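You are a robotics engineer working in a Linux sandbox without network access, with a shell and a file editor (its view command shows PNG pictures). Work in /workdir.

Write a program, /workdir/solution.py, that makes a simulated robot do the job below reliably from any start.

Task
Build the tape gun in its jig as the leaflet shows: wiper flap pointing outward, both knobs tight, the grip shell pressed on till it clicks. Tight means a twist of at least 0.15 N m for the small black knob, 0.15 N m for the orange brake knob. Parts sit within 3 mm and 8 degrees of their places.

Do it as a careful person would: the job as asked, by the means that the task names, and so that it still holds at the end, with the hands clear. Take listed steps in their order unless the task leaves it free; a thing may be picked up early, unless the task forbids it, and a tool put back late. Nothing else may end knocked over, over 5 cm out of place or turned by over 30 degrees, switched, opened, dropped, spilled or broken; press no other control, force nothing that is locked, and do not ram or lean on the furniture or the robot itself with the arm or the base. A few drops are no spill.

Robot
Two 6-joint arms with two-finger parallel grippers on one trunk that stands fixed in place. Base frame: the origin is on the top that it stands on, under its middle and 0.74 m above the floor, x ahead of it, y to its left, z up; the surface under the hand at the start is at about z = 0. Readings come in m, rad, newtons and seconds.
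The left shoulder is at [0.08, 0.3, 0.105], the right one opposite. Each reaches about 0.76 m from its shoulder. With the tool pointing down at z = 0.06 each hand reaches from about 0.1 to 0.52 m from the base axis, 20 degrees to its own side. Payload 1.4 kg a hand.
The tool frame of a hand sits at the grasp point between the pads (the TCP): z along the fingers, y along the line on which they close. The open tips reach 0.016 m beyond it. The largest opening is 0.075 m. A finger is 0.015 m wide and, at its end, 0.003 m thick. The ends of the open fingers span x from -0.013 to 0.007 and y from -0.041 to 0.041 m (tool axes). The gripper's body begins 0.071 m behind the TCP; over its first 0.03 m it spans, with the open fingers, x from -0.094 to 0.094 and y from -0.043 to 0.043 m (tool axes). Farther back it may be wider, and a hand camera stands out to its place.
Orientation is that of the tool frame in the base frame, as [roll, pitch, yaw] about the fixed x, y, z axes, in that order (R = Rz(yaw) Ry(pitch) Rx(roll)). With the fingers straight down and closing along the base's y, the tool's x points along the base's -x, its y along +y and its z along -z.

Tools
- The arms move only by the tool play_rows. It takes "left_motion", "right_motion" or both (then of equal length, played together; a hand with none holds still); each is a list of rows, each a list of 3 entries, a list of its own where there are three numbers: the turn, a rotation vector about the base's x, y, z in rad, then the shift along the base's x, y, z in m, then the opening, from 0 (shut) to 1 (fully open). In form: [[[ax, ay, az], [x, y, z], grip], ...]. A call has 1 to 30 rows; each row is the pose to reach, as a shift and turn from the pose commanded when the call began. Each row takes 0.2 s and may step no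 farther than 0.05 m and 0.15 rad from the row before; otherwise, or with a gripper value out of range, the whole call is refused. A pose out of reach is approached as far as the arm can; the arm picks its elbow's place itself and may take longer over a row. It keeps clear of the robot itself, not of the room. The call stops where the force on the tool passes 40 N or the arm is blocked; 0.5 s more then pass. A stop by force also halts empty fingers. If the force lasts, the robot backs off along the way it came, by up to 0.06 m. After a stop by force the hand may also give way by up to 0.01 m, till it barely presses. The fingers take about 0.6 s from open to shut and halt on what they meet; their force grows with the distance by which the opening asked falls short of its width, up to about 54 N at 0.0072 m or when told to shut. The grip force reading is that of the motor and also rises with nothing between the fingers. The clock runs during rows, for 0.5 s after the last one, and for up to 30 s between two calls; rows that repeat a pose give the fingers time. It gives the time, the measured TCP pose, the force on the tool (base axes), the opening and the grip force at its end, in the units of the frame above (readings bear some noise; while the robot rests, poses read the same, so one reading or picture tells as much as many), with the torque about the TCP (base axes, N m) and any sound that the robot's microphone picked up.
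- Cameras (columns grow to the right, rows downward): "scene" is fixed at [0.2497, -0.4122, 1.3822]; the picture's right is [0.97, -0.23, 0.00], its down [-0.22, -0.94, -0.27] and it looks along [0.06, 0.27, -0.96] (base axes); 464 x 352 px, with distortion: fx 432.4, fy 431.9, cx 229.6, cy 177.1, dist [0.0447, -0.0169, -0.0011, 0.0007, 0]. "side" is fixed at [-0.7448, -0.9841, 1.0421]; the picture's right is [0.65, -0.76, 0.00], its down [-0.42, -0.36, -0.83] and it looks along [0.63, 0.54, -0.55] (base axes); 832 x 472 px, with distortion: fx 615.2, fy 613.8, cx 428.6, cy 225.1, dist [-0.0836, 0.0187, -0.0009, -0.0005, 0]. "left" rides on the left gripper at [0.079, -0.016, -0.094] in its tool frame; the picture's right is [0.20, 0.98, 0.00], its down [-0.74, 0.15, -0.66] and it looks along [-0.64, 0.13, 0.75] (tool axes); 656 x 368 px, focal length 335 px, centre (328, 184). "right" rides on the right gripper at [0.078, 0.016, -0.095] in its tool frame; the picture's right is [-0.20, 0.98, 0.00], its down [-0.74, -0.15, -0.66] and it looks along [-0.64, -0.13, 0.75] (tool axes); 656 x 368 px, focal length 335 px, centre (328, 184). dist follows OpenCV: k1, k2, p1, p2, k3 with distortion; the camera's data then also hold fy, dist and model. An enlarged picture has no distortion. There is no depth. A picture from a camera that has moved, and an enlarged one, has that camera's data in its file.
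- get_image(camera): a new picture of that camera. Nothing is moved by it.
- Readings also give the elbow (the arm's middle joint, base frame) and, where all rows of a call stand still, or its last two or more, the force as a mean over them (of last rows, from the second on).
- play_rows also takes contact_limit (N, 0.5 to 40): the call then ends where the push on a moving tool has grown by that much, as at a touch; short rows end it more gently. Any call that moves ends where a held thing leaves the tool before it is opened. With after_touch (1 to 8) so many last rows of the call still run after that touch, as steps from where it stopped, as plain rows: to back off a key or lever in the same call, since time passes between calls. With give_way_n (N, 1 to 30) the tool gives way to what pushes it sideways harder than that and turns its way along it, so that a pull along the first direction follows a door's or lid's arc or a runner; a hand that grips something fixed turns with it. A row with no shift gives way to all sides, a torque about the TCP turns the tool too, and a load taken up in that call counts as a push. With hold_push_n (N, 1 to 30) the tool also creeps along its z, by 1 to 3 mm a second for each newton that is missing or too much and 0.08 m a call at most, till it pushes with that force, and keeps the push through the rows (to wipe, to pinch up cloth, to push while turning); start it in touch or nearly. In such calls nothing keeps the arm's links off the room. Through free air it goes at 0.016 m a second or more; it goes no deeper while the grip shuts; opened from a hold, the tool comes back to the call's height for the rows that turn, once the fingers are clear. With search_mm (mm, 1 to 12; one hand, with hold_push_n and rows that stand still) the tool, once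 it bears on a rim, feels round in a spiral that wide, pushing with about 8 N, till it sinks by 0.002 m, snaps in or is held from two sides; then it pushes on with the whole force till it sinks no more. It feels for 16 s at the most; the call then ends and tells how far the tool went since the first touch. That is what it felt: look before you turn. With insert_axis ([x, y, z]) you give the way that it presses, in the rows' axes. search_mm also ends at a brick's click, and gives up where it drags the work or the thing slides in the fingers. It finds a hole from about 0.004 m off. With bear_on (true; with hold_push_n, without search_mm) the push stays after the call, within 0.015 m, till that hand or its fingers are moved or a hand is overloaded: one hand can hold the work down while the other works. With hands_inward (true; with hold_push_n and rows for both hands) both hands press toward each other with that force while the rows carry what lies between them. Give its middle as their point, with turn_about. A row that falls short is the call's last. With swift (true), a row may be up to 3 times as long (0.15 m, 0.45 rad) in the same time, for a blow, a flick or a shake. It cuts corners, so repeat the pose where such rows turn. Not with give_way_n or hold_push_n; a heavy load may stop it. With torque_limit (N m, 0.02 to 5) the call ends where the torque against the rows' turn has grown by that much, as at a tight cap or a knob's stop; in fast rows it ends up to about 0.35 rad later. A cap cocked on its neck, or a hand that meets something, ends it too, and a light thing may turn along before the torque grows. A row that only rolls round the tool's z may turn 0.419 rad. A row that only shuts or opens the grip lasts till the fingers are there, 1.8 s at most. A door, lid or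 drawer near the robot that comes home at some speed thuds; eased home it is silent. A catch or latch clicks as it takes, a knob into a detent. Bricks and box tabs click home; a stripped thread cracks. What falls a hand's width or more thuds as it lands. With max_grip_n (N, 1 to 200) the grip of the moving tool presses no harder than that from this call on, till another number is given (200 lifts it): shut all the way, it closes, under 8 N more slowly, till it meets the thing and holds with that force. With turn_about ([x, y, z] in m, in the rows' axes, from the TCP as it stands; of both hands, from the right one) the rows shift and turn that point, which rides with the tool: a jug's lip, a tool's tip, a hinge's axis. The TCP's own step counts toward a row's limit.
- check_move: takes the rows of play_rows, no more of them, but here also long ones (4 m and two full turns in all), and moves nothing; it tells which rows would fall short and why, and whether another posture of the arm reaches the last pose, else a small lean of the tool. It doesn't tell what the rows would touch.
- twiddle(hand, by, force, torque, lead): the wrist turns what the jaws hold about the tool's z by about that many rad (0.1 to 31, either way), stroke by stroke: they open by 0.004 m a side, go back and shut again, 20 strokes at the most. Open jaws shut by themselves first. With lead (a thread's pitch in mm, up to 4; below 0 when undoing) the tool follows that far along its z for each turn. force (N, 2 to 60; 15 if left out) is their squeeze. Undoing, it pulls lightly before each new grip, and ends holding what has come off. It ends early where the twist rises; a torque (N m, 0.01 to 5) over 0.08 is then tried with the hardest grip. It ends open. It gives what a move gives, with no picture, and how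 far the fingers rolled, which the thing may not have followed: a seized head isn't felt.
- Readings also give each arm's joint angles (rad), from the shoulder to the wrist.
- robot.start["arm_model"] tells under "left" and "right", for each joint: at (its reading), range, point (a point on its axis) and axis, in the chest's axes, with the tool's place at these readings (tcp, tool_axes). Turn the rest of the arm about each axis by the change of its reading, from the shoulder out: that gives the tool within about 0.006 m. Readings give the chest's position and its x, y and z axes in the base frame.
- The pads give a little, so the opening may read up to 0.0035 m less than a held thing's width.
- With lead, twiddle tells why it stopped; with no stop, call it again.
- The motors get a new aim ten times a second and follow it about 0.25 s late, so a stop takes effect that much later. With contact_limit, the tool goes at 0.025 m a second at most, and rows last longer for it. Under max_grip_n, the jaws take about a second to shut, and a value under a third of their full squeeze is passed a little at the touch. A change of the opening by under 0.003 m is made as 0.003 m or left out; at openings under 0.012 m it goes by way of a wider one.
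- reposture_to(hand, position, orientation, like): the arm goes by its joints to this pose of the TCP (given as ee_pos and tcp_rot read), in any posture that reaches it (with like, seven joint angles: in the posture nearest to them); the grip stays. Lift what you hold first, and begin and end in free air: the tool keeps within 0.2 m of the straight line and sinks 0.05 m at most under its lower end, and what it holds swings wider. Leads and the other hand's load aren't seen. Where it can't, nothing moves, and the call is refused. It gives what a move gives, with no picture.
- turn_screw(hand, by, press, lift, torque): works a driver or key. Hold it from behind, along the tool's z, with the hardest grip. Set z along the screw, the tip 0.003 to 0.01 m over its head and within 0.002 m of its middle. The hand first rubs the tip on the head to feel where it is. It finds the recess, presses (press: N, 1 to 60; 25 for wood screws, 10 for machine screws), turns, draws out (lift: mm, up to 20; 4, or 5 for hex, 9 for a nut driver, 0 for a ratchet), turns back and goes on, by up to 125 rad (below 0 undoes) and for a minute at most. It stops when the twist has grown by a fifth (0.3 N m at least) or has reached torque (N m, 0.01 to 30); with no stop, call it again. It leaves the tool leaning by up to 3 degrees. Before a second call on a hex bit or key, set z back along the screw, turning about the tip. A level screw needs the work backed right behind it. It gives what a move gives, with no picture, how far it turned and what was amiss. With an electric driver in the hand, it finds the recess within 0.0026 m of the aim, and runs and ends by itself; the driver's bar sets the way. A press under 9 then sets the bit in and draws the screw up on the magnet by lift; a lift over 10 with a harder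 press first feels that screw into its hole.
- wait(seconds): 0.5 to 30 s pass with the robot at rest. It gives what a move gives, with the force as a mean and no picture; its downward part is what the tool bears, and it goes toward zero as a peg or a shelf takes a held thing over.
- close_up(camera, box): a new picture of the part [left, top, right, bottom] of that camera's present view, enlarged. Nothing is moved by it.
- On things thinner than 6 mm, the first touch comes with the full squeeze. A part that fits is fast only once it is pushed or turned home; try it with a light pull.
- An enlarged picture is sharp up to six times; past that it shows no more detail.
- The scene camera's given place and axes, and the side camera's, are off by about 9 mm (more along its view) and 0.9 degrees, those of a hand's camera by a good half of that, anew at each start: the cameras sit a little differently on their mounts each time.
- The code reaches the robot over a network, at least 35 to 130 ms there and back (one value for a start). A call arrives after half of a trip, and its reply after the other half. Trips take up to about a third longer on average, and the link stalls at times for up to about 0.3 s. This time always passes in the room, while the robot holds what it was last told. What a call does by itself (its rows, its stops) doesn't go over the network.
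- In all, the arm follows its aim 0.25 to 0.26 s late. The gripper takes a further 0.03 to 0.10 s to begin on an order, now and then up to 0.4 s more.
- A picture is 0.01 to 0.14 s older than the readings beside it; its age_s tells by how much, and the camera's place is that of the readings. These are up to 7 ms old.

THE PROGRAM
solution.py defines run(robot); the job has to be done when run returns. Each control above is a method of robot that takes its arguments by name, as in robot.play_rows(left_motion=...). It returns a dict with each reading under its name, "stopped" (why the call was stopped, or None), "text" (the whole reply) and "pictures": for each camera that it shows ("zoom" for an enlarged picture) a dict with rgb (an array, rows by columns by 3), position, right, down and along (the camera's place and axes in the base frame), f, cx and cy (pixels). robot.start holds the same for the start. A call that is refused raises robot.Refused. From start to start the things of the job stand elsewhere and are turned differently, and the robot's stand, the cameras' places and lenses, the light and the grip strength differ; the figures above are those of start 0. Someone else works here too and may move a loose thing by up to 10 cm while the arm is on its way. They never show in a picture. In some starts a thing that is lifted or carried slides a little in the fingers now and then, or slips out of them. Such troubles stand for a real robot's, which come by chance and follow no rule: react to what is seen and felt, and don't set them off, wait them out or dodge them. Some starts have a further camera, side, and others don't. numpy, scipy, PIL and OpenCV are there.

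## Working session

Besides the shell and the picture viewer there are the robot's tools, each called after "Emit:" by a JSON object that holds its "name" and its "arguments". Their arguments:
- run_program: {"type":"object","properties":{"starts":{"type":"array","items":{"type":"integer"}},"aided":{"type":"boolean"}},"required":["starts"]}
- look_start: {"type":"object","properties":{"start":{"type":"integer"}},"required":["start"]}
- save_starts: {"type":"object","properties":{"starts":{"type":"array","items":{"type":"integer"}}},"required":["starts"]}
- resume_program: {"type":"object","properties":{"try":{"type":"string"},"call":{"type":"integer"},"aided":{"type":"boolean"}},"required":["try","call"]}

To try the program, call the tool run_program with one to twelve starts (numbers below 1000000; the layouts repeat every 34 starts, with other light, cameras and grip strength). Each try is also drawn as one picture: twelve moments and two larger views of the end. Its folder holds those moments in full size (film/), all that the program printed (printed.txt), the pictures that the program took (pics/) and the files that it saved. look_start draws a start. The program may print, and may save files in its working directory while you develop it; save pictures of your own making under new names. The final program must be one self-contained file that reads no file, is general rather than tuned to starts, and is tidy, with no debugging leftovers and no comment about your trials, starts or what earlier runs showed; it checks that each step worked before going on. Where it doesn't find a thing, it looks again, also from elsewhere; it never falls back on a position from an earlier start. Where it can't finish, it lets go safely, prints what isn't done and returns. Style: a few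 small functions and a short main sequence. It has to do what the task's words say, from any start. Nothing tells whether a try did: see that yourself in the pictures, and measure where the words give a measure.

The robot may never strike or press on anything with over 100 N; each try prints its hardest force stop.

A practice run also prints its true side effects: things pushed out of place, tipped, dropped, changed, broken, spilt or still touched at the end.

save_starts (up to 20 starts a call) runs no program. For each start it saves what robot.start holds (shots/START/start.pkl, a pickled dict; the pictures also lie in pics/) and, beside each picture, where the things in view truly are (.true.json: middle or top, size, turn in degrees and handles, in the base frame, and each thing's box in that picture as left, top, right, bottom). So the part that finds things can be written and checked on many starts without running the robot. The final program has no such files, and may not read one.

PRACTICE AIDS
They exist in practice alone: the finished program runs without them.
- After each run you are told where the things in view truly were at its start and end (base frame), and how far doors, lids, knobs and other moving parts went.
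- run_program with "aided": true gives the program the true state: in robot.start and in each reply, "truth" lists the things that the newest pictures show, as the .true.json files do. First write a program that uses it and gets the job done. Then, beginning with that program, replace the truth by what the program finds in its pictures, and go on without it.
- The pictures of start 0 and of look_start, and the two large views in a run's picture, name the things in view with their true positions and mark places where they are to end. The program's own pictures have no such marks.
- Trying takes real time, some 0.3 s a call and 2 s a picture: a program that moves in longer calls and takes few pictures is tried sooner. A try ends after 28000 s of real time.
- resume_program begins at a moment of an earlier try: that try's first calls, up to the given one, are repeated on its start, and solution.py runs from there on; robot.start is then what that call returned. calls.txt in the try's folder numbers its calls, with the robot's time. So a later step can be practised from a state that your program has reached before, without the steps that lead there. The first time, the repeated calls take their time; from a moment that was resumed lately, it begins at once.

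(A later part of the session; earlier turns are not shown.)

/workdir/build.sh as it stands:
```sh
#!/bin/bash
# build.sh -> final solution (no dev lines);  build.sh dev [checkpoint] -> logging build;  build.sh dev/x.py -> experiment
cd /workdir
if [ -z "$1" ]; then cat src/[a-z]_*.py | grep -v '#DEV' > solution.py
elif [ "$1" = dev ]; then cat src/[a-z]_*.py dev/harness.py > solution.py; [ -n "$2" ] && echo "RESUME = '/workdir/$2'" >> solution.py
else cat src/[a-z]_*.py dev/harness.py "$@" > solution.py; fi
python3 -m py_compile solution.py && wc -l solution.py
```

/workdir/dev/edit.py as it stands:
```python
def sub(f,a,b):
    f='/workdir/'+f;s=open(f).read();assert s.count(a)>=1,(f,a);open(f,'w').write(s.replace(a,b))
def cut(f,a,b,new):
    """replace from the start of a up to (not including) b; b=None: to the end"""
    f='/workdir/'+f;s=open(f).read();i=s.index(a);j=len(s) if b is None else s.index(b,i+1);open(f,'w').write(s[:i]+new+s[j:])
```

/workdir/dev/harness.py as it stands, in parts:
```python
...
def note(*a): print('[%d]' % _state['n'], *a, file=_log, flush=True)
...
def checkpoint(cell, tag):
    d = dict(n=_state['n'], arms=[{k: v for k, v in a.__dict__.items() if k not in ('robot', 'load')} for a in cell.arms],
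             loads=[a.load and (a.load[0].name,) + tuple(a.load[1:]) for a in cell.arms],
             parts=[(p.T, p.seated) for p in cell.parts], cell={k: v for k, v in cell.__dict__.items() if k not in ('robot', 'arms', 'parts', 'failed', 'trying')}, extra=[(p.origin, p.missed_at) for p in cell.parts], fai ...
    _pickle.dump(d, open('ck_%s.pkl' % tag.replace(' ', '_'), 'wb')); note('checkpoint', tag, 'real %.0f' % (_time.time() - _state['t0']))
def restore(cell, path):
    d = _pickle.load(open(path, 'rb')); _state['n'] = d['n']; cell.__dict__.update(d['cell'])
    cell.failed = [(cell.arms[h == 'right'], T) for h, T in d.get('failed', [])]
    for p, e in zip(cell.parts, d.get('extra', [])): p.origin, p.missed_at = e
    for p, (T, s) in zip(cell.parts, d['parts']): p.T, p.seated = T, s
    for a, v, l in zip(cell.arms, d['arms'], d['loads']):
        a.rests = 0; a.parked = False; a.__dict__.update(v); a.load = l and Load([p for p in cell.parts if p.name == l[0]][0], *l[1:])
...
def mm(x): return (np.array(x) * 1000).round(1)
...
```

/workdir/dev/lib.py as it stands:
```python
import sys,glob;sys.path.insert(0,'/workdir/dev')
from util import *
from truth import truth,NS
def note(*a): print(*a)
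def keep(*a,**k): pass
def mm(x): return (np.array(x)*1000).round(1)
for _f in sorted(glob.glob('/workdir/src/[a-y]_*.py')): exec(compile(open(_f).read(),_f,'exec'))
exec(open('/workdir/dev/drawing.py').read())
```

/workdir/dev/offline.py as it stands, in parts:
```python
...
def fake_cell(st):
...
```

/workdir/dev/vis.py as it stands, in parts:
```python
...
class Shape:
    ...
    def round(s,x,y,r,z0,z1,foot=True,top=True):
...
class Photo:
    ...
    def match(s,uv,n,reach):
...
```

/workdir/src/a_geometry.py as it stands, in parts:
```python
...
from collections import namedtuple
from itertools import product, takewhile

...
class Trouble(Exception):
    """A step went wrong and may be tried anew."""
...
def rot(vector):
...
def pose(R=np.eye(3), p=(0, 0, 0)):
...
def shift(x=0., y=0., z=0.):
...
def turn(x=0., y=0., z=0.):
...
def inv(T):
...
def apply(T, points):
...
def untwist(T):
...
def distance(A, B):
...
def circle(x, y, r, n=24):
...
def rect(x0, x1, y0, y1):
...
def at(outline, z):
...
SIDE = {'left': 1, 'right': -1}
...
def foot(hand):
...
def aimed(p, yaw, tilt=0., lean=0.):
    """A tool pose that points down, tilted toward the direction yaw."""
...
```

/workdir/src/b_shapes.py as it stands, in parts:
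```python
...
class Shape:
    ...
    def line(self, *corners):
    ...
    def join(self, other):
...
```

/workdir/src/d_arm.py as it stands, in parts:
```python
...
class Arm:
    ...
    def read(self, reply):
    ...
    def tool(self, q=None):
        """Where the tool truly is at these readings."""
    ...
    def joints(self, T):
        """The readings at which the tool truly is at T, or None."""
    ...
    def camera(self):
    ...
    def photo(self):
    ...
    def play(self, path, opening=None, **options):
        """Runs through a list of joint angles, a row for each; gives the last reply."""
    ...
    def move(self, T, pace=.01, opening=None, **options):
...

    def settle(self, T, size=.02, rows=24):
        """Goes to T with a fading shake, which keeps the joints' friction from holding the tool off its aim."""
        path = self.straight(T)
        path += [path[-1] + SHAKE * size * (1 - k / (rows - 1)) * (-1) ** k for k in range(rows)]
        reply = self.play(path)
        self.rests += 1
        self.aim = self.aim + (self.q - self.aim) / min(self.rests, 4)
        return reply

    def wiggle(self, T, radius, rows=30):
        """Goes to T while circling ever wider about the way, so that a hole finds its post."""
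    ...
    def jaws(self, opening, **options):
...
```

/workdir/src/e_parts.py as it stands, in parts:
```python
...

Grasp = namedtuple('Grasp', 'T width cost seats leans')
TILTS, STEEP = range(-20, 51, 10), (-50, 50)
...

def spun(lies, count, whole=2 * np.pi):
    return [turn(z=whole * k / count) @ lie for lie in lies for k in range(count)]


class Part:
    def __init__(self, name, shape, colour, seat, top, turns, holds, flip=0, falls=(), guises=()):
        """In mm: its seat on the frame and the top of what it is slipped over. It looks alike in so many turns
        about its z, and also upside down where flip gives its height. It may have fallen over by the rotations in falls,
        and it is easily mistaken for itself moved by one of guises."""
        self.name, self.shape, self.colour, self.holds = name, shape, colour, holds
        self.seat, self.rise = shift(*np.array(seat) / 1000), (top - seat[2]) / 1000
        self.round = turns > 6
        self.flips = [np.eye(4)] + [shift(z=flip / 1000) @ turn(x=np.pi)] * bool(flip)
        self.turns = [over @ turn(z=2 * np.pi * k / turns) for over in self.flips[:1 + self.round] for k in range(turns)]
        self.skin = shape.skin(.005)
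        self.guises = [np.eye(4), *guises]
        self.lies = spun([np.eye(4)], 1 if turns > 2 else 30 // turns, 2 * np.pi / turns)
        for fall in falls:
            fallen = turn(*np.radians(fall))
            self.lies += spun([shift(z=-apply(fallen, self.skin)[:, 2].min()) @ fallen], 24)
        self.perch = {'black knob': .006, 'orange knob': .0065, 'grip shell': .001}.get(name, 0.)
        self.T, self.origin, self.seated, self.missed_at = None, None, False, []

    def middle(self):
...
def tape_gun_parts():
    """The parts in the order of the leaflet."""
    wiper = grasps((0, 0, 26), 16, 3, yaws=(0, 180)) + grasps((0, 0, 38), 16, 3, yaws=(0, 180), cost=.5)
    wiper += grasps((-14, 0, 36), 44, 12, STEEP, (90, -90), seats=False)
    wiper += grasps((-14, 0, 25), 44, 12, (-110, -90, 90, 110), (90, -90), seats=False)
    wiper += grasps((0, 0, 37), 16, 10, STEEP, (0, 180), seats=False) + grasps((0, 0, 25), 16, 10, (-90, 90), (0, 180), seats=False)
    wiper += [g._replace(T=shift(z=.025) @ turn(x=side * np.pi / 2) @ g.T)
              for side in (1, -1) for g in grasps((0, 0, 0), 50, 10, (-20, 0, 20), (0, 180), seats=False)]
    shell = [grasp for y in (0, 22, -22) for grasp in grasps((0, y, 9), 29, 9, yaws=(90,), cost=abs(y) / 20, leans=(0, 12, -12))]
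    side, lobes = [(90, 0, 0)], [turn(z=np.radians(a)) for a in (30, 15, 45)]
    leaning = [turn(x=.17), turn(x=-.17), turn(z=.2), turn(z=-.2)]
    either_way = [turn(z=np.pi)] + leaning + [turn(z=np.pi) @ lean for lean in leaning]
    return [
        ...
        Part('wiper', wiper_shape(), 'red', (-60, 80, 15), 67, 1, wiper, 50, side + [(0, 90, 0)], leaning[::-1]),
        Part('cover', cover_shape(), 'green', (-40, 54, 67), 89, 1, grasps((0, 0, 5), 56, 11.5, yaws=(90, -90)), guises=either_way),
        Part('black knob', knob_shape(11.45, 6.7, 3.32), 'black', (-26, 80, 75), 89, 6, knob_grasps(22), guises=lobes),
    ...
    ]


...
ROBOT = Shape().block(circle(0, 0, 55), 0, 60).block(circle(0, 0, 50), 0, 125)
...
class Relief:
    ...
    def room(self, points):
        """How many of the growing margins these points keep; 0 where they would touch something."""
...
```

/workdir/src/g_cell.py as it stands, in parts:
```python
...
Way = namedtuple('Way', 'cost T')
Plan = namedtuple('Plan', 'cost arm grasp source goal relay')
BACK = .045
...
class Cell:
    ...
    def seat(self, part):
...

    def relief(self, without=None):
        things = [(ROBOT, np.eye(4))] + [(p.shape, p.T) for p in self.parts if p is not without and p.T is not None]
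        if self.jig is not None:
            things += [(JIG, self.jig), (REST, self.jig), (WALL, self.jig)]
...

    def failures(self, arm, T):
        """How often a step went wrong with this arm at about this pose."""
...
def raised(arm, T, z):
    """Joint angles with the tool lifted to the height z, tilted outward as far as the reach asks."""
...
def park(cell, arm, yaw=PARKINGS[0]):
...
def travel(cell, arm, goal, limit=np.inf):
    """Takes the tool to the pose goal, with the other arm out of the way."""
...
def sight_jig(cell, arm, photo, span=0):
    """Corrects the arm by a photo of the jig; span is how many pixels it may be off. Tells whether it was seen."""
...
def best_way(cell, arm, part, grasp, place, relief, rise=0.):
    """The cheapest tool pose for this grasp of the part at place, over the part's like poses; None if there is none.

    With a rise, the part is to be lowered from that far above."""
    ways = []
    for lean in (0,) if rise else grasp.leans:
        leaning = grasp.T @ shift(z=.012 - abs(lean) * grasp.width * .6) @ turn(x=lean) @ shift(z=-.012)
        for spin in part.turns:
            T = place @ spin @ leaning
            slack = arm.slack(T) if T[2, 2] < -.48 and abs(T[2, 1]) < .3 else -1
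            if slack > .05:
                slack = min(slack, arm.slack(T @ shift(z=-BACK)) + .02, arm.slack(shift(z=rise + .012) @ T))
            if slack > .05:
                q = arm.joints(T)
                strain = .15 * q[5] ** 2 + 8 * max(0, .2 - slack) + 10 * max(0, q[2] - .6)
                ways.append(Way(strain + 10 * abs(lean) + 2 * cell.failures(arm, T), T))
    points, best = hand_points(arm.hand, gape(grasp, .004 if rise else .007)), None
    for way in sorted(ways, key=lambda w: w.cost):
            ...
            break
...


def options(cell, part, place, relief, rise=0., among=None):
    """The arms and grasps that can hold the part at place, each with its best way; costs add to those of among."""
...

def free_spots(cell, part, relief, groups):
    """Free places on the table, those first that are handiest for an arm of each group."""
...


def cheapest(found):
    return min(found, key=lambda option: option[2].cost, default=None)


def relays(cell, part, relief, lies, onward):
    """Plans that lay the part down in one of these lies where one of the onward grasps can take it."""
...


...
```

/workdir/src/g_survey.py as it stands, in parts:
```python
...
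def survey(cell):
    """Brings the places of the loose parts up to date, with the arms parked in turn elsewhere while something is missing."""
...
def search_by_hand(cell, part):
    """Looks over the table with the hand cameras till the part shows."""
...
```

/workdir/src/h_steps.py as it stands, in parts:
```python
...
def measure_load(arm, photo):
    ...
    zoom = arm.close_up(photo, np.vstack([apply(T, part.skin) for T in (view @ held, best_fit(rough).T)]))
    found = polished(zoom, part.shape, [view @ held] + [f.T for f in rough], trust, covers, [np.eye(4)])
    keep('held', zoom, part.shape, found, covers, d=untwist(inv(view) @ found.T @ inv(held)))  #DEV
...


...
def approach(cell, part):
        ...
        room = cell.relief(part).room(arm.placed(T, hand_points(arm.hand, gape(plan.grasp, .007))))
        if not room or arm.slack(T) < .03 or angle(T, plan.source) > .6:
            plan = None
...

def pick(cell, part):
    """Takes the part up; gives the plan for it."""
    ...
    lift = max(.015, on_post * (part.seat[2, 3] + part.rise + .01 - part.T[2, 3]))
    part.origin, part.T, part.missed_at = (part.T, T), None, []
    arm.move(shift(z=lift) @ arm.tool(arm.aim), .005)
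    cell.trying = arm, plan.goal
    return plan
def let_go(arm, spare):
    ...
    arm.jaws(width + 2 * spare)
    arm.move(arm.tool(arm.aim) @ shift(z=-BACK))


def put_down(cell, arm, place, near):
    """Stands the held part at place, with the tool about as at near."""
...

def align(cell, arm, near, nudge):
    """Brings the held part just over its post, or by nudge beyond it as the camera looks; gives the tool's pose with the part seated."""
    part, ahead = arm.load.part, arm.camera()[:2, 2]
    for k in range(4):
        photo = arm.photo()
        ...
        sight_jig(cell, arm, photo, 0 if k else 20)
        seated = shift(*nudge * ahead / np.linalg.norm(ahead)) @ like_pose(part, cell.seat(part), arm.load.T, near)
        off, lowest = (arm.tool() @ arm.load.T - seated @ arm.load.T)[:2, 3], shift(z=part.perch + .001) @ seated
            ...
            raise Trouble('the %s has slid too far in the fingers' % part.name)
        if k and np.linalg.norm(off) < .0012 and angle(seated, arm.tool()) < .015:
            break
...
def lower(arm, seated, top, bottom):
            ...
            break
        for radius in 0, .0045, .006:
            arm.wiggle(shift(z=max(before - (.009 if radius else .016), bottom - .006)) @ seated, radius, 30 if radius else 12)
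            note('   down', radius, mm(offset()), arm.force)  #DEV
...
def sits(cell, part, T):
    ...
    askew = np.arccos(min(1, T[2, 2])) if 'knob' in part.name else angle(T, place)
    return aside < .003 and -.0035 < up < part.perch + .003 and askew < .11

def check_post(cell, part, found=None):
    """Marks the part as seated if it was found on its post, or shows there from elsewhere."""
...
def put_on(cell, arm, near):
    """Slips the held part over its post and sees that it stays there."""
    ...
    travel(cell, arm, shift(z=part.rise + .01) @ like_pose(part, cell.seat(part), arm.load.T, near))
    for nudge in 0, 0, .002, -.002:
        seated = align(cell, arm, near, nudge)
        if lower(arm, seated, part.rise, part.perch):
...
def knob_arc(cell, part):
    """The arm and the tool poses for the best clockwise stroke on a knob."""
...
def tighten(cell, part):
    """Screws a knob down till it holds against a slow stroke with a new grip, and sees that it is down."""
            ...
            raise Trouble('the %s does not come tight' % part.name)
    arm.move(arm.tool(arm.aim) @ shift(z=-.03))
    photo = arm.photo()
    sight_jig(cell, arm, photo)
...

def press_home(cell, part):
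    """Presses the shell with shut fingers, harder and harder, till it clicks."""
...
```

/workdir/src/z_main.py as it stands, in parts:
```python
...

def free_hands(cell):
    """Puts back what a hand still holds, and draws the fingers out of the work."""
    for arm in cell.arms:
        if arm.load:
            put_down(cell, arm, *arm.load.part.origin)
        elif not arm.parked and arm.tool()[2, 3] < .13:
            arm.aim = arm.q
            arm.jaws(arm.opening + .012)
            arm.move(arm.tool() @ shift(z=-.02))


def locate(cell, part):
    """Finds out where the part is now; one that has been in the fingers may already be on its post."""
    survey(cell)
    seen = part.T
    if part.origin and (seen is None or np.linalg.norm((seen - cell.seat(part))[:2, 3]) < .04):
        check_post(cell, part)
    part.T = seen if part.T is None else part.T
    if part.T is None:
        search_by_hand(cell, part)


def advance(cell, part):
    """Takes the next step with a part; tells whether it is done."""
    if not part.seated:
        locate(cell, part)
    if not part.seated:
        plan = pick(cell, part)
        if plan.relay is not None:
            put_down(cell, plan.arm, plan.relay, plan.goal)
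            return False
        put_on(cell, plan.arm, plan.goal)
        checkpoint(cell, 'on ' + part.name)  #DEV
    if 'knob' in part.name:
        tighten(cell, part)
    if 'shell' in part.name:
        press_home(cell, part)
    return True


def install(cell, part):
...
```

```bash
cd /workdir && cp -r src /tmp/src_030 && cat > /tmp/e.py <<'E'
import sys;sys.path.insert(0,'dev')
from edit import *
# grasps
cut('src/e_parts.py',"Grasp = namedtuple","def spun",'''Grasp = namedtuple('Grasp', 'T width cost seats')
TILTS, STEEP = range(-20, 51, 10), (-50, 50)


def grasps(point, width, depth, tilts=TILTS, yaws=(0,), cost=0., seats=True):
    """Tool poses in a part's frame that hold point (mm) so deep beyond the TCP, tilted about the closing line.

    Those that do not seat the part only serve to lay it down anew."""
    return [Grasp(aimed(np.array(point) / 1000, np.radians(yaw), np.radians(tilt)) @ shift(z=-depth / 1000),
                  width / 1000, cost + min(abs(tilt - 5), 50) / 30, seats) for yaw in yaws for tilt in tilts]


''')
sub('src/e_parts.py',"cost=abs(y) / 20, leans=(0, 12, -12))]\n","""cost=abs(y) / 20)]
    shell += [g._replace(T=g.T @ shift(z=.0085) @ turn(x=lean) @ shift(z=-.012), seats=False) for g in shell for lean in (.2, -.2)]
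""")
sub('src/e_parts.py',"self.T, self.origin, self.seated, self.missed_at = None, None, False, []","self.T, self.handled, self.seated, self.missed_at = None, False, False, []")
# cell
cut('src/g_cell.py',"    def relief(self","        if self.jig is not None",'''    def relief(self, without=None, ahead=False):
        """All that stands about, but for one part; with ahead, as it will stand when it is this part's turn."""
        built = self.parts[:self.parts.index(without)] if ahead else []
        things = [(ROBOT, np.eye(4))] + [(p.shape, self.seat(p) if p in built else p.T)
                                         for p in self.parts if p is not without and p.T is not None]
''')
cut('src/g_cell.py',"    ways = []\n    for lean","    points, best =",'''    ways = []
    for spin in part.turns:
        T = place @ spin @ grasp.T
        slack = arm.slack(T) if T[2, 2] < -.48 and abs(T[2, 1]) < .3 else -1
        if slack > .05:
            slack = min(slack, arm.slack(T @ shift(z=-BACK)) + .02, arm.slack(shift(z=rise + .012) @ T))
        if slack > .05:
            q = arm.joints(T)
            strain = .15 * q[5] ** 2 + 8 * max(0, .2 - slack) + 10 * max(0, q[2] - .6) + 10 * max(0, abs(T[2, 1]) - .09)
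            ways.append(Way(strain + 2 * cell.failures(arm, T), T))
''')
cut('src/g_cell.py',"def free_spots","def cheapest",'''def free_spots(cell, part, T, groups):
    """Free places on the table for the part that is now at T; those first that are handiest for an arm of each group."""
    relief, feet = cell.relief(part), [foot(hand) for hand in SIDE]
    known = [p.T[:3, 3] for p in cell.parts if p.T is not None] + feet + list(apply(cell.jig, at(rect(-.12, .15, -.2, .3), 0)))
    table = ConvexHull(np.array(known)[:, :2]).equations
    radius = np.linalg.norm(apply(pose(T[:3, :3]), part.skin)[:, :2], axis=1).max() + .005
    around = at(np.vstack([circle(0, 0, radius * k, 36) for k in (0, .3, .6, .8, 1)]), .001)
    spots = [np.array([x, y, 0]) for x in np.arange(.1, .56, .02) for y in np.arange(-.5, .51, .02)]
    spots = [p for p in spots if (table[:, :2] @ p[:2] + table[:, 2]).max() < 0 and relief.room(around + p) == 4]
    spots.sort(key=lambda p: sum(min(abs(np.linalg.norm(p - foot(arm.hand)) - .33) for arm in group) for group in groups)
               + .1 * np.linalg.norm(p - T[:3, 3]) + 5 * max(0, .21 - np.linalg.norm(p)))
    apart = []
    for p in spots:
        if all(np.linalg.norm(p - other) > .05 for other in apart):
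            apart.append(p)
    return apart[:40]


''')
cut('src/g_cell.py',"def relays",None,'''def hemmed_in(cell, part):
    """Whether the part is much easier to take now than when the gun has grown beside it."""
    if part.T is None or distance(part.T, cell.jig @ shift(y=.06)) > .22:
        return False
    later = cheapest(options(cell, part, part.T, cell.relief(part, ahead=True)))
    if later and later[2].cost < 2.8:
        return False
    now = cheapest(options(cell, part, part.T, cell.relief(part)))
    return now is not None and (later is None or now[2].cost < later[2].cost - 1)


def relays(cell, part, lies, onward):
    """Plans that lay the part down in one of these lies where one of the onward grasps can take it."""
    now, later = cell.relief(part), cell.relief(part, ahead=True)
    plans, taking = [], options(cell, part, part.T, now)
    groups = [{option[0] for option in group} for group in (onward, taking)]
    for tried, spot in enumerate(free_spots(cell, part, part.T, groups) if all(groups) else ()):
        if plans and tried > 4:
            break
        for place in (shift(*spot) @ lie for lie in lies):
            first = cheapest(options(cell, part, place, now, .001, taking))
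            second = first and cheapest(options(cell, part, place, later, 0, onward))
            if second:
                arm, grasp, (cost, (goal, (source, _))) = first
                plans.append(Plan(cost + second[2].cost + 1, arm, grasp, source, goal, place))
    return plans


def make_plan(cell, part):
    """How to take the part to its seat if it is its turn, or else to a place on the table from where it can go on."""
    relief, plans = cell.relief(part, ahead=True), []
    holds = [(arm, grasp, Way(grasp.cost, None)) for arm in cell.arms for grasp in part.holds]
    seating = options(cell, part, shift(z=part.perch * .7) @ cell.seat(part), relief, part.rise, [hold for hold in holds if hold[1].seats])
    if all(p.seated for p in cell.parts[:cell.parts.index(part)]):
        plans = [Plan(cost, arm, grasp, source, goal, None)
                 for arm, grasp, (cost, (source, (goal, _))) in options(cell, part, part.T, relief, 0, seating)]
    if min((plan.cost for plan in plans), default=np.inf) > 4.5:
        plans += relays(cell, part, [lie for lie in part.lies if lie[2, 2] > .9], seating)
    if not plans and abs(part.T[2, 2]) < .5:
        lie = shift(z=-(part.skin @ part.T[2, :3]).min()) @ pose(part.T[:3, :3])
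        plans = relays(cell, part, spun([lie], 12), [hold for hold in holds if -.7 < hold[1].T[2, 2] < -.6])
    if not plans:
        raise Trouble('no grasp takes the %s to its place' % part.name)
    return min(plans, key=lambda plan: plan.cost)


''')
# arm
sub('src/d_arm.py',"    def settle(self",'''    def withdraw(self, length):
        """Draws the tool back along its axis, as far as the arm reaches."""
        path = [self.joints(self.tool(self.aim) @ shift(z=-d)) for d in np.linspace(0, length, 7)]
        return self.play([self.aim, *takewhile(lambda q: q is not None, path[1:])])

    def settle(self''')
sub('src/a_geometry.py',"import product","import product, takewhile")
# steps
sub('src/h_steps.py',"trust, covers, [np.eye(4)])","trust, covers, [g for g in part.guises if g[0, 0] + g[1, 1] == 2])")
sub('src/h_steps.py',"if not room or arm.slack(T) < .03 or angle","if not room or min(arm.slack(T), arm.slack(shift(z=.008) @ T)) < .03 or angle")
sub('src/h_steps.py','''    part.origin, part.T, part.missed_at = (part.T, T), None, []
    arm.move(shift(z=lift) @ arm.tool(arm.aim), .005)
''','''    part.T, part.handled, part.missed_at = None, True, []
    arm.play([raised(arm, T, T[2, 3] + z) for z in np.arange(.005, lift + .004, .005)])
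''')
sub('src/h_steps.py',"    arm.move(arm.tool(arm.aim) @ shift(z=-BACK))\n","    arm.withdraw(BACK)\n")
sub('src/h_steps.py',"    arm.move(arm.tool(arm.aim) @ shift(z=-.03))\n","    arm.withdraw(.03)\n")
sub('src/h_steps.py',"def align(",'''def lay_aside(cell, arm):
    """Lays the held part on a free place of the table, upright if that can be."""
    part, held, width = arm.load
    grasp, relief, ways = Grasp(inv(held), width, 0, False), cell.relief(), []
    for tried, spot in enumerate(free_spots(cell, part, arm.tool() @ held, [[arm]])):
        if ways and tried > 4:
            break
        for place in (shift(*spot) @ lie for lie in part.lies):
            way = best_way(cell, arm, part, grasp, place, relief, .001)
            ways += [(way.cost + 2 * (place[2, 2] < .9), place, way.T)] if way else []
    if not ways:
        raise Trouble('there is no room to lay the %s down' % part.name)
    _, place, T = min(ways, key=lambda way: way[0])
    cell.trying = arm, T
    put_down(cell, arm, place, T)


def align(''')
sub('src/h_steps.py','''or by nudge beyond it as the camera looks; gives the tool's pose with the part seated."""
    part, ahead = arm.load.part, arm.camera()[:2, 2]
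    for k in range(4):''','''or off it by nudge (beyond and beside it as the camera looks).

    Gives the tool's pose with the part seated."""
    part, (x, y) = arm.load.part, arm.camera()[:2, 2]
    aside = shift(*rot((0, 0, np.arctan2(y, x))) @ np.r_[nudge, 0])
    for k in range(5):''')
sub('src/h_steps.py',"shift(*nudge * ahead / np.linalg.norm(ahead)) @ like_pose","aside @ like_pose")
sub('src/h_steps.py',"np.linalg.norm(off) < .0012 and","np.linalg.norm(off) < .0005 + .0002 * k and")
sub('src/h_steps.py',"    for nudge in 0, 0, .002, -.002:\n","    for nudge in [(0, 0), (0, 0), *circle(0, 0, .0018, 4)[[0, 2, 1, 3]]]:\n")
sub('src/h_steps.py',"for radius in 0, .0045, .006:\n            arm.wiggle(shift(z=max(before - (.009 if radius else .016)","for radius in 0, .004, .005:\n            arm.wiggle(shift(z=max(before - (.007 if radius else .016)")
sub('src/h_steps.py',"and askew < .11","and askew < (.06 if 'shell' in part.name else .11)")
cut('src/h_steps.py',"def press_home",None,'''def clicked(cell):
    return any('snap' in arm.heard or 'click' in arm.heard for arm in cell.arms)


def press(cell, arm, T):
    """Presses down at the tool pose T with shut fingers, harder and harder, till something clicks."""
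    arm.jaws(0, max_grip_n=20)
    travel(cell, arm, shift(z=.025) @ T)
    sight_jig(cell, arm, arm.photo(), 20)
    arm.settle(shift(z=.008) @ T)
    for depth in np.arange(0, .11, .005):
        stopped = arm.move(shift(z=-depth) @ T, .002)['stopped']
        if stopped or clicked(cell) or arm.force[2] > 33 or np.linalg.norm((arm.tool() - T)[:2, 3]) > .008:
            break
    note('   pressed', mm(depth), mm(untwist(inv(T) @ arm.tool())), arm.force)  #DEV
    arm.move(shift(z=.025) @ T)


def press_home(cell, part):
    """Presses the shell in its middle, and if need be over each of its pins, till it clicks."""
    for y in 0, 25, -25:
        tips = [(arm, grasp, Way(grasp.cost, None)) for arm in cell.arms for grasp in grasps((0, y, 17), 0, 15, yaws=(0, 90))]
        found = cheapest(options(cell, part, cell.seat(part), cell.relief(part), .001, tips))
        if found and not clicked(cell):
            press(cell, found[0], found[2].T[0])
    if not clicked(cell):
        part.seated = False
        raise Trouble('the %s does not click' % part.name)


''')
# main
cut('src/z_main.py',"def free_hands","def run",'''def free_hands(cell):
    """Lays down what a hand still holds, and draws the fingers out of the work."""
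    for arm in cell.arms:
        if arm.load:
            lay_aside(cell, arm)
        elif not arm.parked and arm.tool()[2, 3] < .13:
            arm.aim = arm.q
            arm.jaws(arm.opening + .012)
            arm.withdraw(.02)


def locate(cell, part):
    """Finds out where the part is now; one that has been in the fingers may already be on its post."""
    survey(cell)
    seen = part.T
    if part.handled and (seen is None or np.linalg.norm((seen - cell.seat(part))[:2, 3]) < .04):
        check_post(cell, part)
    part.T = seen if part.T is None else part.T
    if part.T is None:
        search_by_hand(cell, part)


def advance(cell, part, look_ahead):
    """Takes the next step with a part, or with a later one that it would hem in; tells whether the part is done."""
    if not part.seated:
        locate(cell, part)
    if not part.seated:
        later = cell.parts[cell.parts.index(part) + 1:] if look_ahead else []
        plan = pick(cell, next((other for other in later if hemmed_in(cell, other)), part))
        if plan.relay is not None:
            put_down(cell, plan.arm, plan.relay, plan.goal)
            return False
        put_on(cell, plan.arm, plan.goal)
        checkpoint(cell, 'on ' + part.name)  #DEV
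    if 'knob' in part.name:
        tighten(cell, part)
    if 'shell' in part.name:
        press_home(cell, part)
    return True


def install(cell, part):
    for attempt in range(12):
        try:
            cell.trying = None
            if attempt:
                free_hands(cell)
            if advance(cell, part, attempt < 2):
                return
        except Trouble as trouble:
            note('TROUBLE', trouble)  #DEV
            print('Trying anew, since %s.' % trouble)
            cell.failed += [cell.trying] if cell.trying else []
    raise Trouble('the %s is not fitted' % part.name)


def clear_away(cell):
    for step in [lambda: free_hands(cell)] + [lambda arm=arm: park(cell, arm) for arm in cell.arms]:
        try:
            step()
        except Trouble as trouble:
            print('While clearing away:', trouble)


''')
sub('dev/harness.py','extra=[(p.origin, p.missed_at)','extra=[(p.handled, p.missed_at)')
sub('dev/harness.py','p.origin, p.missed_at = e','p.handled, p.missed_at = bool(e[0]), e[1]')
E
python3 /tmp/e.py && cat > dev/plans.py <<'E'
exec(open('/workdir/dev/offline.py').read())
import time
for st in map(int,sys.argv[1:]):
    cell=fake_cell(st);out=[];t=time.time()
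    for part in cell.parts:
        if abs(part.T[2,2])<.5 and st!=13: part.T[2,3]=.008
    for i,part in enumerate(cell.parts):
        s=''
        for o in cell.parts[i+1:]:
            if hemmed_in(cell,o):
                try: p=make_plan(cell,o);o.T=p.relay;s+='[%s %.1f]'%(o.name,p.cost)
                except Trouble: s+='[%s NONE]'%o.name
        try:
            for k in range(4):
                p=make_plan(cell,part);s+='%s%.1f'%(p.arm.hand[0],p.cost)
                if p.relay is None: break
                part.T=p.relay;s+='>'
        except Trouble as e: s+='NONE:'+part.name
        part.T=cell.seat(part);part.seated=True
        if 'knob' in part.name:
            try: arm,arc=knob_arc(cell,part);s+='(%s%d %.0f°)'%(arm.hand[0],len(arc),np.degrees(np.arccos(-arc[0][2,2])))
            except Trouble: s+='(NOARC)'
        out.append(s)
    print(st,' '.join(out),'%.0fs'%(time.time()-t),flush=True)
E
(timeout 560 python3 dev/plans.py $(seq 0 2 33) > /tmp/t1.txt 2>&1 & timeout 560 python3 dev/plans.py $(seq 1 2 33) > /tmp/t2.txt 2>&1; wait); cat /tmp/t1.txt /tmp/t2.txt | sort -n
```

```text
0 l0.8 r0.4 l1.2 r1.5 r1.2(r31 0°) r0.4 r0.4 r1.3 l0.7(r24 10°) r1.1 5s
1 l0.5 l0.3 r1.3 l2.8>l1.2 l1.1(l31 0°) l0.4 r1.4 r2.6 l0.5(l25 10°) r0.9 6s
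2 l2.2 r0.3 r0.9 r1.2 r0.8(r31 0°) r1.0 r1.1 r0.8 r2.0(r31 0°) r1.5 3s
3 l1.5 r2.3 l2.0>r0.8 r1.5 r0.9(r31 0°) r0.2 r0.3 r0.8 r0.5(r31 10°) r3.6 7s
4 r0.5 r0.3 r0.9 r1.5 r0.8(r31 0°) r0.5 r3.7 r1.0 r0.3(r28 10°) r4.6>r1.0 8s
5 l0.5 l0.3 l2.5>r1.3 l2.8>l1.1 l1.1(l31 0°) l0.5 r1.4 l2.5 l0.6(l25 10°) r0.9 8s
6 r0.4 r1.5 r4.4>r5.8>r0.9 r1.5 r1.3(r31 0°) r0.3 r0.3 r1.5 l1.5(r28 10°) r1.0 6s
7 l0.3 r0.4 l1.7 r2.6 l0.8(r26 10°) r2.1 r0.7 l2.5 r1.4(r21 20°) r0.9 4s
8 r1.0 r3.5 l2.5>r0.8 r1.1 r0.8(r31 0°) r0.2 r0.3 r0.8 r3.7(r31 10°) r1.8 8s
9 l0.3 l0.3 l0.9 l1.3 l2.5(l31 0°) l0.2 l0.3 l2.8 l0.4(l31 0°) l1.5 3s
10 l0.4 l0.3 l1.6 r3.4 r1.0(l31 0°) l0.2 r0.7 l2.5 r0.7(l26 10°) r1.0 5s
11 l0.3 l0.3 l2.8>r1.3 l2.8>l1.2 l1.1(l31 0°) l1.0 r1.9 l0.8 l0.4(l25 10°) r1.0 8s
12 l3.3 l5.4>l0.4 l1.3 l1.8 l2.2(l29 10°) l0.5 l1.0 l1.1 l0.7(l23 20°) r1.6 6s
13 l0.5 l0.4 l6.1>l6.6>l1.5 l2.8>l1.1 r1.3(l31 0°) l0.4 l0.4 l2.8 r1.4(l25 10°) r0.9 9s
14 l0.9 l0.3 l1.2 l2.8>l1.2 l0.8(l31 0°) r1.2 l0.3 r2.8 l0.7(l31 0°) l1.0 5s
15 r1.3 l0.3 l6.8>l1.1 l1.9 l2.0(l31 0°) l0.2 l0.7 l2.4 l1.3(l31 0°) r1.2 4s
16 r1.0 r1.9 r5.0>r6.1>r0.9 r1.4 l1.3(r31 0°) r0.4 r1.3 r2.3 r0.5(r24 10°) r1.2 7s
17 [grip shell 2.8]l1.0 r1.5 r1.5 r1.5 r1.1(r31 0°) r0.2 r0.3 r0.8 r0.3(r28 10°) r1.0 7s
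18 l2.4 l1.2 l2.6>l1.0 l1.3 r3.8>l0.8(l31 0°) l0.2 r1.5>l0.3 l0.8 l0.3(l31 0°) l1.1 7s
19 l0.5 l0.3 l1.3 l1.9 l0.8(l31 0°) l0.2 l0.3 l2.9 l2.1(l31 0°) r1.3 5s
20 l0.5 l0.7 l2.3 l1.9 l2.5(l31 0°) l2.0 l2.4 l0.8 l0.3(l31 0°) r1.2 3s
21 l1.4 l0.7 r0.9 r2.7 r1.3(r26 10°) r0.6 r0.7 r1.2 l0.7(r21 20°) r1.2 4s
22 l0.8 l0.7 l1.0 r4.0 l1.0(r26 10°) r0.6 l0.7 r1.2 r0.7(r21 20°) r1.0 3s
23 l1.2 r1.2 l1.0 l2.9>l1.2 l0.8(l31 0°) l0.2 r1.4 r3.8 l1.3(l25 10°) r4.5>r0.9 8s
24 l0.3 l0.9 r1.9 r2.6 r1.3(r26 10°) r0.6 r0.7 r2.2 r1.0(r21 20°) r1.0 3s
25 r0.7 r0.5 l1.2 r1.9 r1.2(r31 0°) r0.2 r0.3 r1.5 r1.4(r30 10°) r1.1 7s
26 l0.3 l1.2 l3.6 l2.8>l1.2 l1.5(l31 0°) r1.0 l0.7 r2.6 l1.0(l25 10°) l2.6 5s
27 l0.3 l0.7 r2.3>l0.9 l1.9 l1.3(l31 0°) l0.2 l2.1 l1.2 l1.3(l31 0°) r1.7 6s
28 l0.3 l0.7 l2.8>r1.2 r2.6 r0.8(r26 10°) r0.6 r0.7 r1.2 l2.8(r21 20°) r1.1 6s
29 l0.3 l0.3 l4.2 l2.8>l1.2 l0.8(l31 0°) l0.2 l1.4 l2.5 r1.3(l25 10°) r0.9 5s
30 l0.6 l0.3 l2.1 l1.3 l0.9(l31 0°) l0.2 l0.7 l2.5 l0.3(l31 0°) r2.4 3s
31 r0.4 r0.3 r0.8 r1.2 l1.4(r31 0°) r0.2 r0.3 r0.8 r0.3(r31 10°) r5.1>r1.1 6s
32 l0.4 r0.5 r1.2 r1.8 r0.8(l31 0°) l0.7 r0.3 r1.5 r0.6(r30 10°) r1.1 5s
33 r0.4 r1.1 r1.7 r1.2 r2.8(r31 0°) r0.2 r1.0 r0.8 r0.3(r31 0°) r1.3 5s
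```

```bash
cd /workdir && cat > dev/mc.py <<'E'
"""mc.py layouts: can each part be taken after a random displacement?"""
exec(open('/workdir/dev/offline.py').read())
import time
for st in map(int,sys.argv[1:]):
    rng=np.random.default_rng(st);cell=fake_cell(st);out=[];t=time.time()
    for part in cell.parts:
        if abs(part.T[2,2])<.5 and st!=13: part.T[2,3]=.008
    for i,part in enumerate(cell.parts):
        T0=part.T;relief=cell.relief(part)
        for rep in range(2):
            for _ in range(50):
                a=rng.uniform(0,7);T=shift(*rng.uniform(.05,.1)*np.array([np.cos(a),np.sin(a),0]))@T0
                if T[2,2]>.9: T[2,3]=0
                if relief.room(apply(T,part.skin)*(1,1,0)+(0,0,.001))>=2: break
            else: continue
            part.T=T
            try:
                for k in range(4):
                    p=make_plan(cell,part)
                    if p.relay is None: break
                    part.T=p.relay
            except Trouble as e:
                near=min((np.linalg.norm(o.middle()-part.middle()),o.name) for o in cell.parts if o is not part)
                out.append('%s %s jig %s feet %.2f near %.0f %s;'%(part.name,mm(part.T[:2,3]).round(),mm((inv(cell.jig)@part.T)[:2,3]).round(),min(np.linalg.norm(part.T[:2,3]-foot(h)[:2]) for h in SIDE),near[0]*1000,near[1]))
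        part.T=cell.seat(part);part.seated=True
    print(st,'\n   '.join(out),flush=True)
E
(timeout 570 python3 dev/mc.py $(seq 0 2 33) > /tmp/t1.txt 2>&1 & timeout 570 python3 dev/mc.py $(seq 1 2 33) > /tmp/t2.txt 2>&1; wait); cat /tmp/t1.txt /tmp/t2.txt | grep -v "^[0-9]* $"
```

```text
0 cover [340. 162.] jig [ -4. 296.] feet 0.31 near 229 wiper;
2 cover [ 399. -129.] jig [ 55. 155.] feet 0.38 near 147 wiper;
4 cover [435. 108.] jig [ 91. 292.] feet 0.42 near 127 black knob;
   grip shell [ 648. -435.] jig [ 304. -251.] feet 0.60 near 413 hub;
6 cover [388. 108.] jig [ 44. 292.] feet 0.38 near 137 orange knob;
8 cover [380. -83.] jig [ 36. 151.] feet 0.39 near 129 wiper;
   cover [350. -78.] jig [  6. 156.] feet 0.36 near 111 wiper;
12 cover [696. 318.] jig [122. 301.] feet 0.64 near 293 wiper;
   cover [690. 344.] jig [100. 316.] feet 0.63 near 291 wiper;
14 cover [314. 220.] jig [ 20. 154.] feet 0.27 near 119 wiper;
18 cover [379. 370.] jig [ 35. 154.] feet 0.33 near 130 wiper;
24 cover [414.  70.] jig [ 70. 154.] feet 0.42 near 159 wiper;
26 cover [394. 170.] jig [ 50. 154.] feet 0.36 near 142 wiper;
28 cover [438. 212.] jig [ 94. 296.] feet 0.39 near 271 wiper;
   orange knob [ 148. -306.] jig [-196. -222.] feet 0.09 near 298 pressure roller;
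32 cover [269. 210.] jig [ 25. 294.] feet 0.23 near 164 orange knob;
5 cover [420. 313.] jig [ 76. 297.] feet 0.36 near 254 black knob;
9 cover [441. 513.] jig [ 97. 297.] feet 0.44 near 274 wiper;
17 cover [443. 107.] jig [ 99. 291.] feet 0.43 near 199 black knob;
   cover [503.  54.] jig [159. 238.] feet 0.51 near 154 grip shell;
23 black knob [587. 310.] jig [243. 294.] feet 0.53 near 376 guide roller;
27 cover [465. 271.] jig [121. 155.] feet 0.41 near 142 black knob;
   cover [364. 406.] jig [ 20. 290.] feet 0.32 near 93 black knob;
   black knob [516. 461.] jig [172. 345.] feet 0.48 near 358 wiper;
29 cover [378. 167.] jig [ 34. 151.] feet 0.34 near 128 wiper;
   cover [344. 170.] jig [ -0. 154.] feet 0.31 near 106 wiper;
   orange knob [ 700. -134.] jig [ 356. -150.] feet 0.66 near 383 hub;
31 cover [504.   2.] jig [160. 236.] feet 0.53 near 92 black knob;
   cover [373. -79.] jig [ 29. 155.] feet 0.38 near 126 wiper;
33 cover [392.   8.] jig [ 48. 292.] feet 0.44 near 224 black knob;
```

```bash
cd /workdir && cat > dev/moved.py <<'E'
import sys,glob,re,numpy as np
for run in sorted(glob.glob('/workdir/runs/'+sys.argv[1])):
    first={};touched=set();out=[];cur=None
    for l in open(run+'/log.txt'):
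        m=re.match(r'\[(\d+)\] found ([a-z ]+) (\S+) \[(.*)\] (\S+)',l)
        if m:
            p=np.array([float(x) for x in m[4].split()])
            if m[2] in first and m[2] not in touched: out.append('%s@%s(after %s) %s -> %s'%(m[2],m[1],cur,first[m[2]].round()[:2],p.round()[:2]))
            first[m[2]]=p
        m=re.match(r'\[\d+\] ([a-z ]+) (left|right) cost',l)
        if m: cur=m[1]
        if ' shut ' in l: touched.add(cur)
    print(run.split('/')[-1],*out)
E
python3 dev/moved.py '029_*';python3 dev/moved.py '030_*'
```

```text
029_start68 hub@385(after hub) [ 498. -347.] -> [ 474. -278.]
029_start73 pressure roller@73(after None) [400. 165.] -> [337. 160.]
029_start74
029_start80 tape roll@468(after tape roll) [182.  86.] -> [128. 132.]
029_start81
029_start85
030_start105
030_start106
030_start108
030_start111
030_start114
030_start115
030_start118
030_start119
030_start120 hub@97(after None) [403.  35.] -> [341.  77.]
030_start122
030_start125
030_start133 orange knob@511(after orange knob) [ 330. -512.] -> [ 292. -563.]
```

```bash
cd /workdir && python3 - <<'E'
import sys;sys.path.insert(0,'dev')
from edit import *
sub('src/e_parts.py',"    side, lobes =","""    cover = grasps((0, 0, 5), 56, 11.5, yaws=(90, -90))
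    cover += [g._replace(T=shift(y=y) @ g.T, cost=g.cost + 1, seats=False) for g in cover for y in (.024, -.024)]
    side, lobes =""")
sub('src/e_parts.py',"89, 1, grasps((0, 0, 5), 56, 11.5, yaws=(90, -90)), guises","89, 1, cover, guises")
E
(timeout 570 python3 dev/refit.py 030 106 108 111 > /tmp/t1.txt 2>&1 & timeout 570 python3 dev/refit.py 030 133 122 114 > /tmp/t2.txt 2>&1; wait); cat /tmp/t1.txt /tmp/t2.txt | sed 's/  */ /g'
```

```text
106:103 held grip shell 0.46 -> 0.78 n 563 [ 2 -1 5 -210 -5 2] [ 4 2 2 -12 32 13] moved 4.0 1.1s
106:105 held grip shell 0.45 -> 0.75 n 552 [ -2 -3 3 -194 -36 -5] [0 0 0 4 0 0] moved 3.9 1.3s
106:107 held grip shell 0.48 -> 0.75 n 553 [ -2 -3 4 -174 -17 -8] [ 1 0 -2 -7 54 9] moved 6.7 1.4s
106:109 held grip shell 0.51 -> 0.74 n 550 [ -3 -3 5 -158 -53 -7] [ 1 0 -1 -6 17 4] moved 7.4 1.3s
106:111 held grip shell 0.51 -> 0.73 n 548 [ -4 -3 6 -133 -58 -9] [ 0 0 -1 -5 18 2] moved 8.5 1.5s
106:113 held grip shell 0.54 -> 0.75 n 544 [ -5 -3 7 -114 -27 -12] [ 0 0 0 -5 42 -1] moved 9.7 1.3s
106:115 held grip shell 0.60 -> 0.80 n 520 [ -5 -3 7 -57 -13 -17] [-1 0 2 10 42 -9] moved 7.8 1.0s
106:117 held grip shell 0.73 -> 0.78 n 512 [ -5 -2 6 -38 -23 -7] [ 7 -2 5 -40 -29 -10] moved 11.5 1.2s
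108:35 wipe wiper 0.26 -> 0.37 n 169 [-28 13 -2 -54 0 10] moved 30.7 3.6s
108:36 wipe wiper 0.78 -> 0.88 n 304 [ 0 -2 0 3 1 -35] moved 2.2 1.7s
114:31 guid guide roller 0.71 -> 0.87 n 159 [ -2 -1 -2 -11 46 14] moved 2.7 0.8s
114:32 guid guide roller 0.68 -> 0.74 n 179 [ 4 1 2 34 -116 -66] moved 3.9 2.0s
114:33 guid guide roller 0.68 -> 0.76 n 159 [ 0 0 -2 12 -44 6] moved 2.1 1.8s
114:34 held guide roller 0.69 -> 0.73 n 106 [ 0 0 -4 4 -83 13] [ 0 0 -5 -6 -170 3] moved 4.4 1.1s
114:73 blac black knob 0.65 -> 0.66 n 201 [ 0 0 0 15 -19 -2] moved 0.4 3.2s
114:122 grip grip shell 0.73 -> 0.73 n 517 [ 0 3 -2 13 13 12] moved 3.2 3.8s
122:79 held tape roll 0.50 -> 0.83 n 158 [ 0 1 2 5 56 -9] [ -1 0 0 -2 -65 -4] moved 3.5 0.7s
122:81 held tape roll 0.52 -> 0.76 n 156 [ 1 0 2 33 107 25] [ 0 0 0 2 2 -2] moved 3.0 1.2s
122:82 held tape roll 0.52 -> 0.78 n 153 [ 1 0 2 3 106 -2] [0 0 0 0 0 0] moved 3.1 1.1s
122:83 held tape roll 0.59 -> 0.76 n 172 [ 1 0 2 7 89 -6] [ 0 0 1 -2 -2 3] moved 2.7 1.2s
122:84 held tape roll 0.61 -> 0.75 n 178 [ 1 0 1 1 86 -2] [ 0 0 0 4 -1 -6] moved 2.5 1.4s
122:85 held tape roll 0.61 -> 0.74 n 170 [ 1 0 1 5 92 -2] [ 0 0 0 -1 0 1] moved 2.7 1.3s
122:87 held tape roll 0.62 -> 0.78 n 171 [ 1 0 1 -2 90 -10] [ 0 0 -1 -7 11 6] moved 2.1 1.1s
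122:113 grip grip shell 0.70 -> 0.70 n 569 [ 1 4 -3 29 25 10] moved 4.9 4.7s
133:83 hub hub 0.69 -> 0.68 n 300 [ 0 0 0 2 -3 3] moved 0.1 3.6s
133:102 oran orange knob 0.07 -> 0.86 n 104 [-18 7 -14 -38 -96 591] moved 24.4 0.9s
133:116 held grip shell 0.56 -> 0.77 n 457 [ 2 0 6 125 0 -15] [ 3 2 5 62 10 -45] moved 3.2 1.0s
133:118 held grip shell 0.59 -> 0.79 n 453 [ 0 -1 0 65 -7 28] [ 0 0 0 3 1 -10] moved 2.7 1.0s
133:121 grip grip shell 0.67 -> 0.77 n 570 [ 0 -13 1 -5 -2 -1] moved 12.8 2.8s
```

```bash
cd /workdir && ./build.sh dev && python3 -m pyflakes solution.py 2>/dev/null | head
```

```text
1840 solution.py
```

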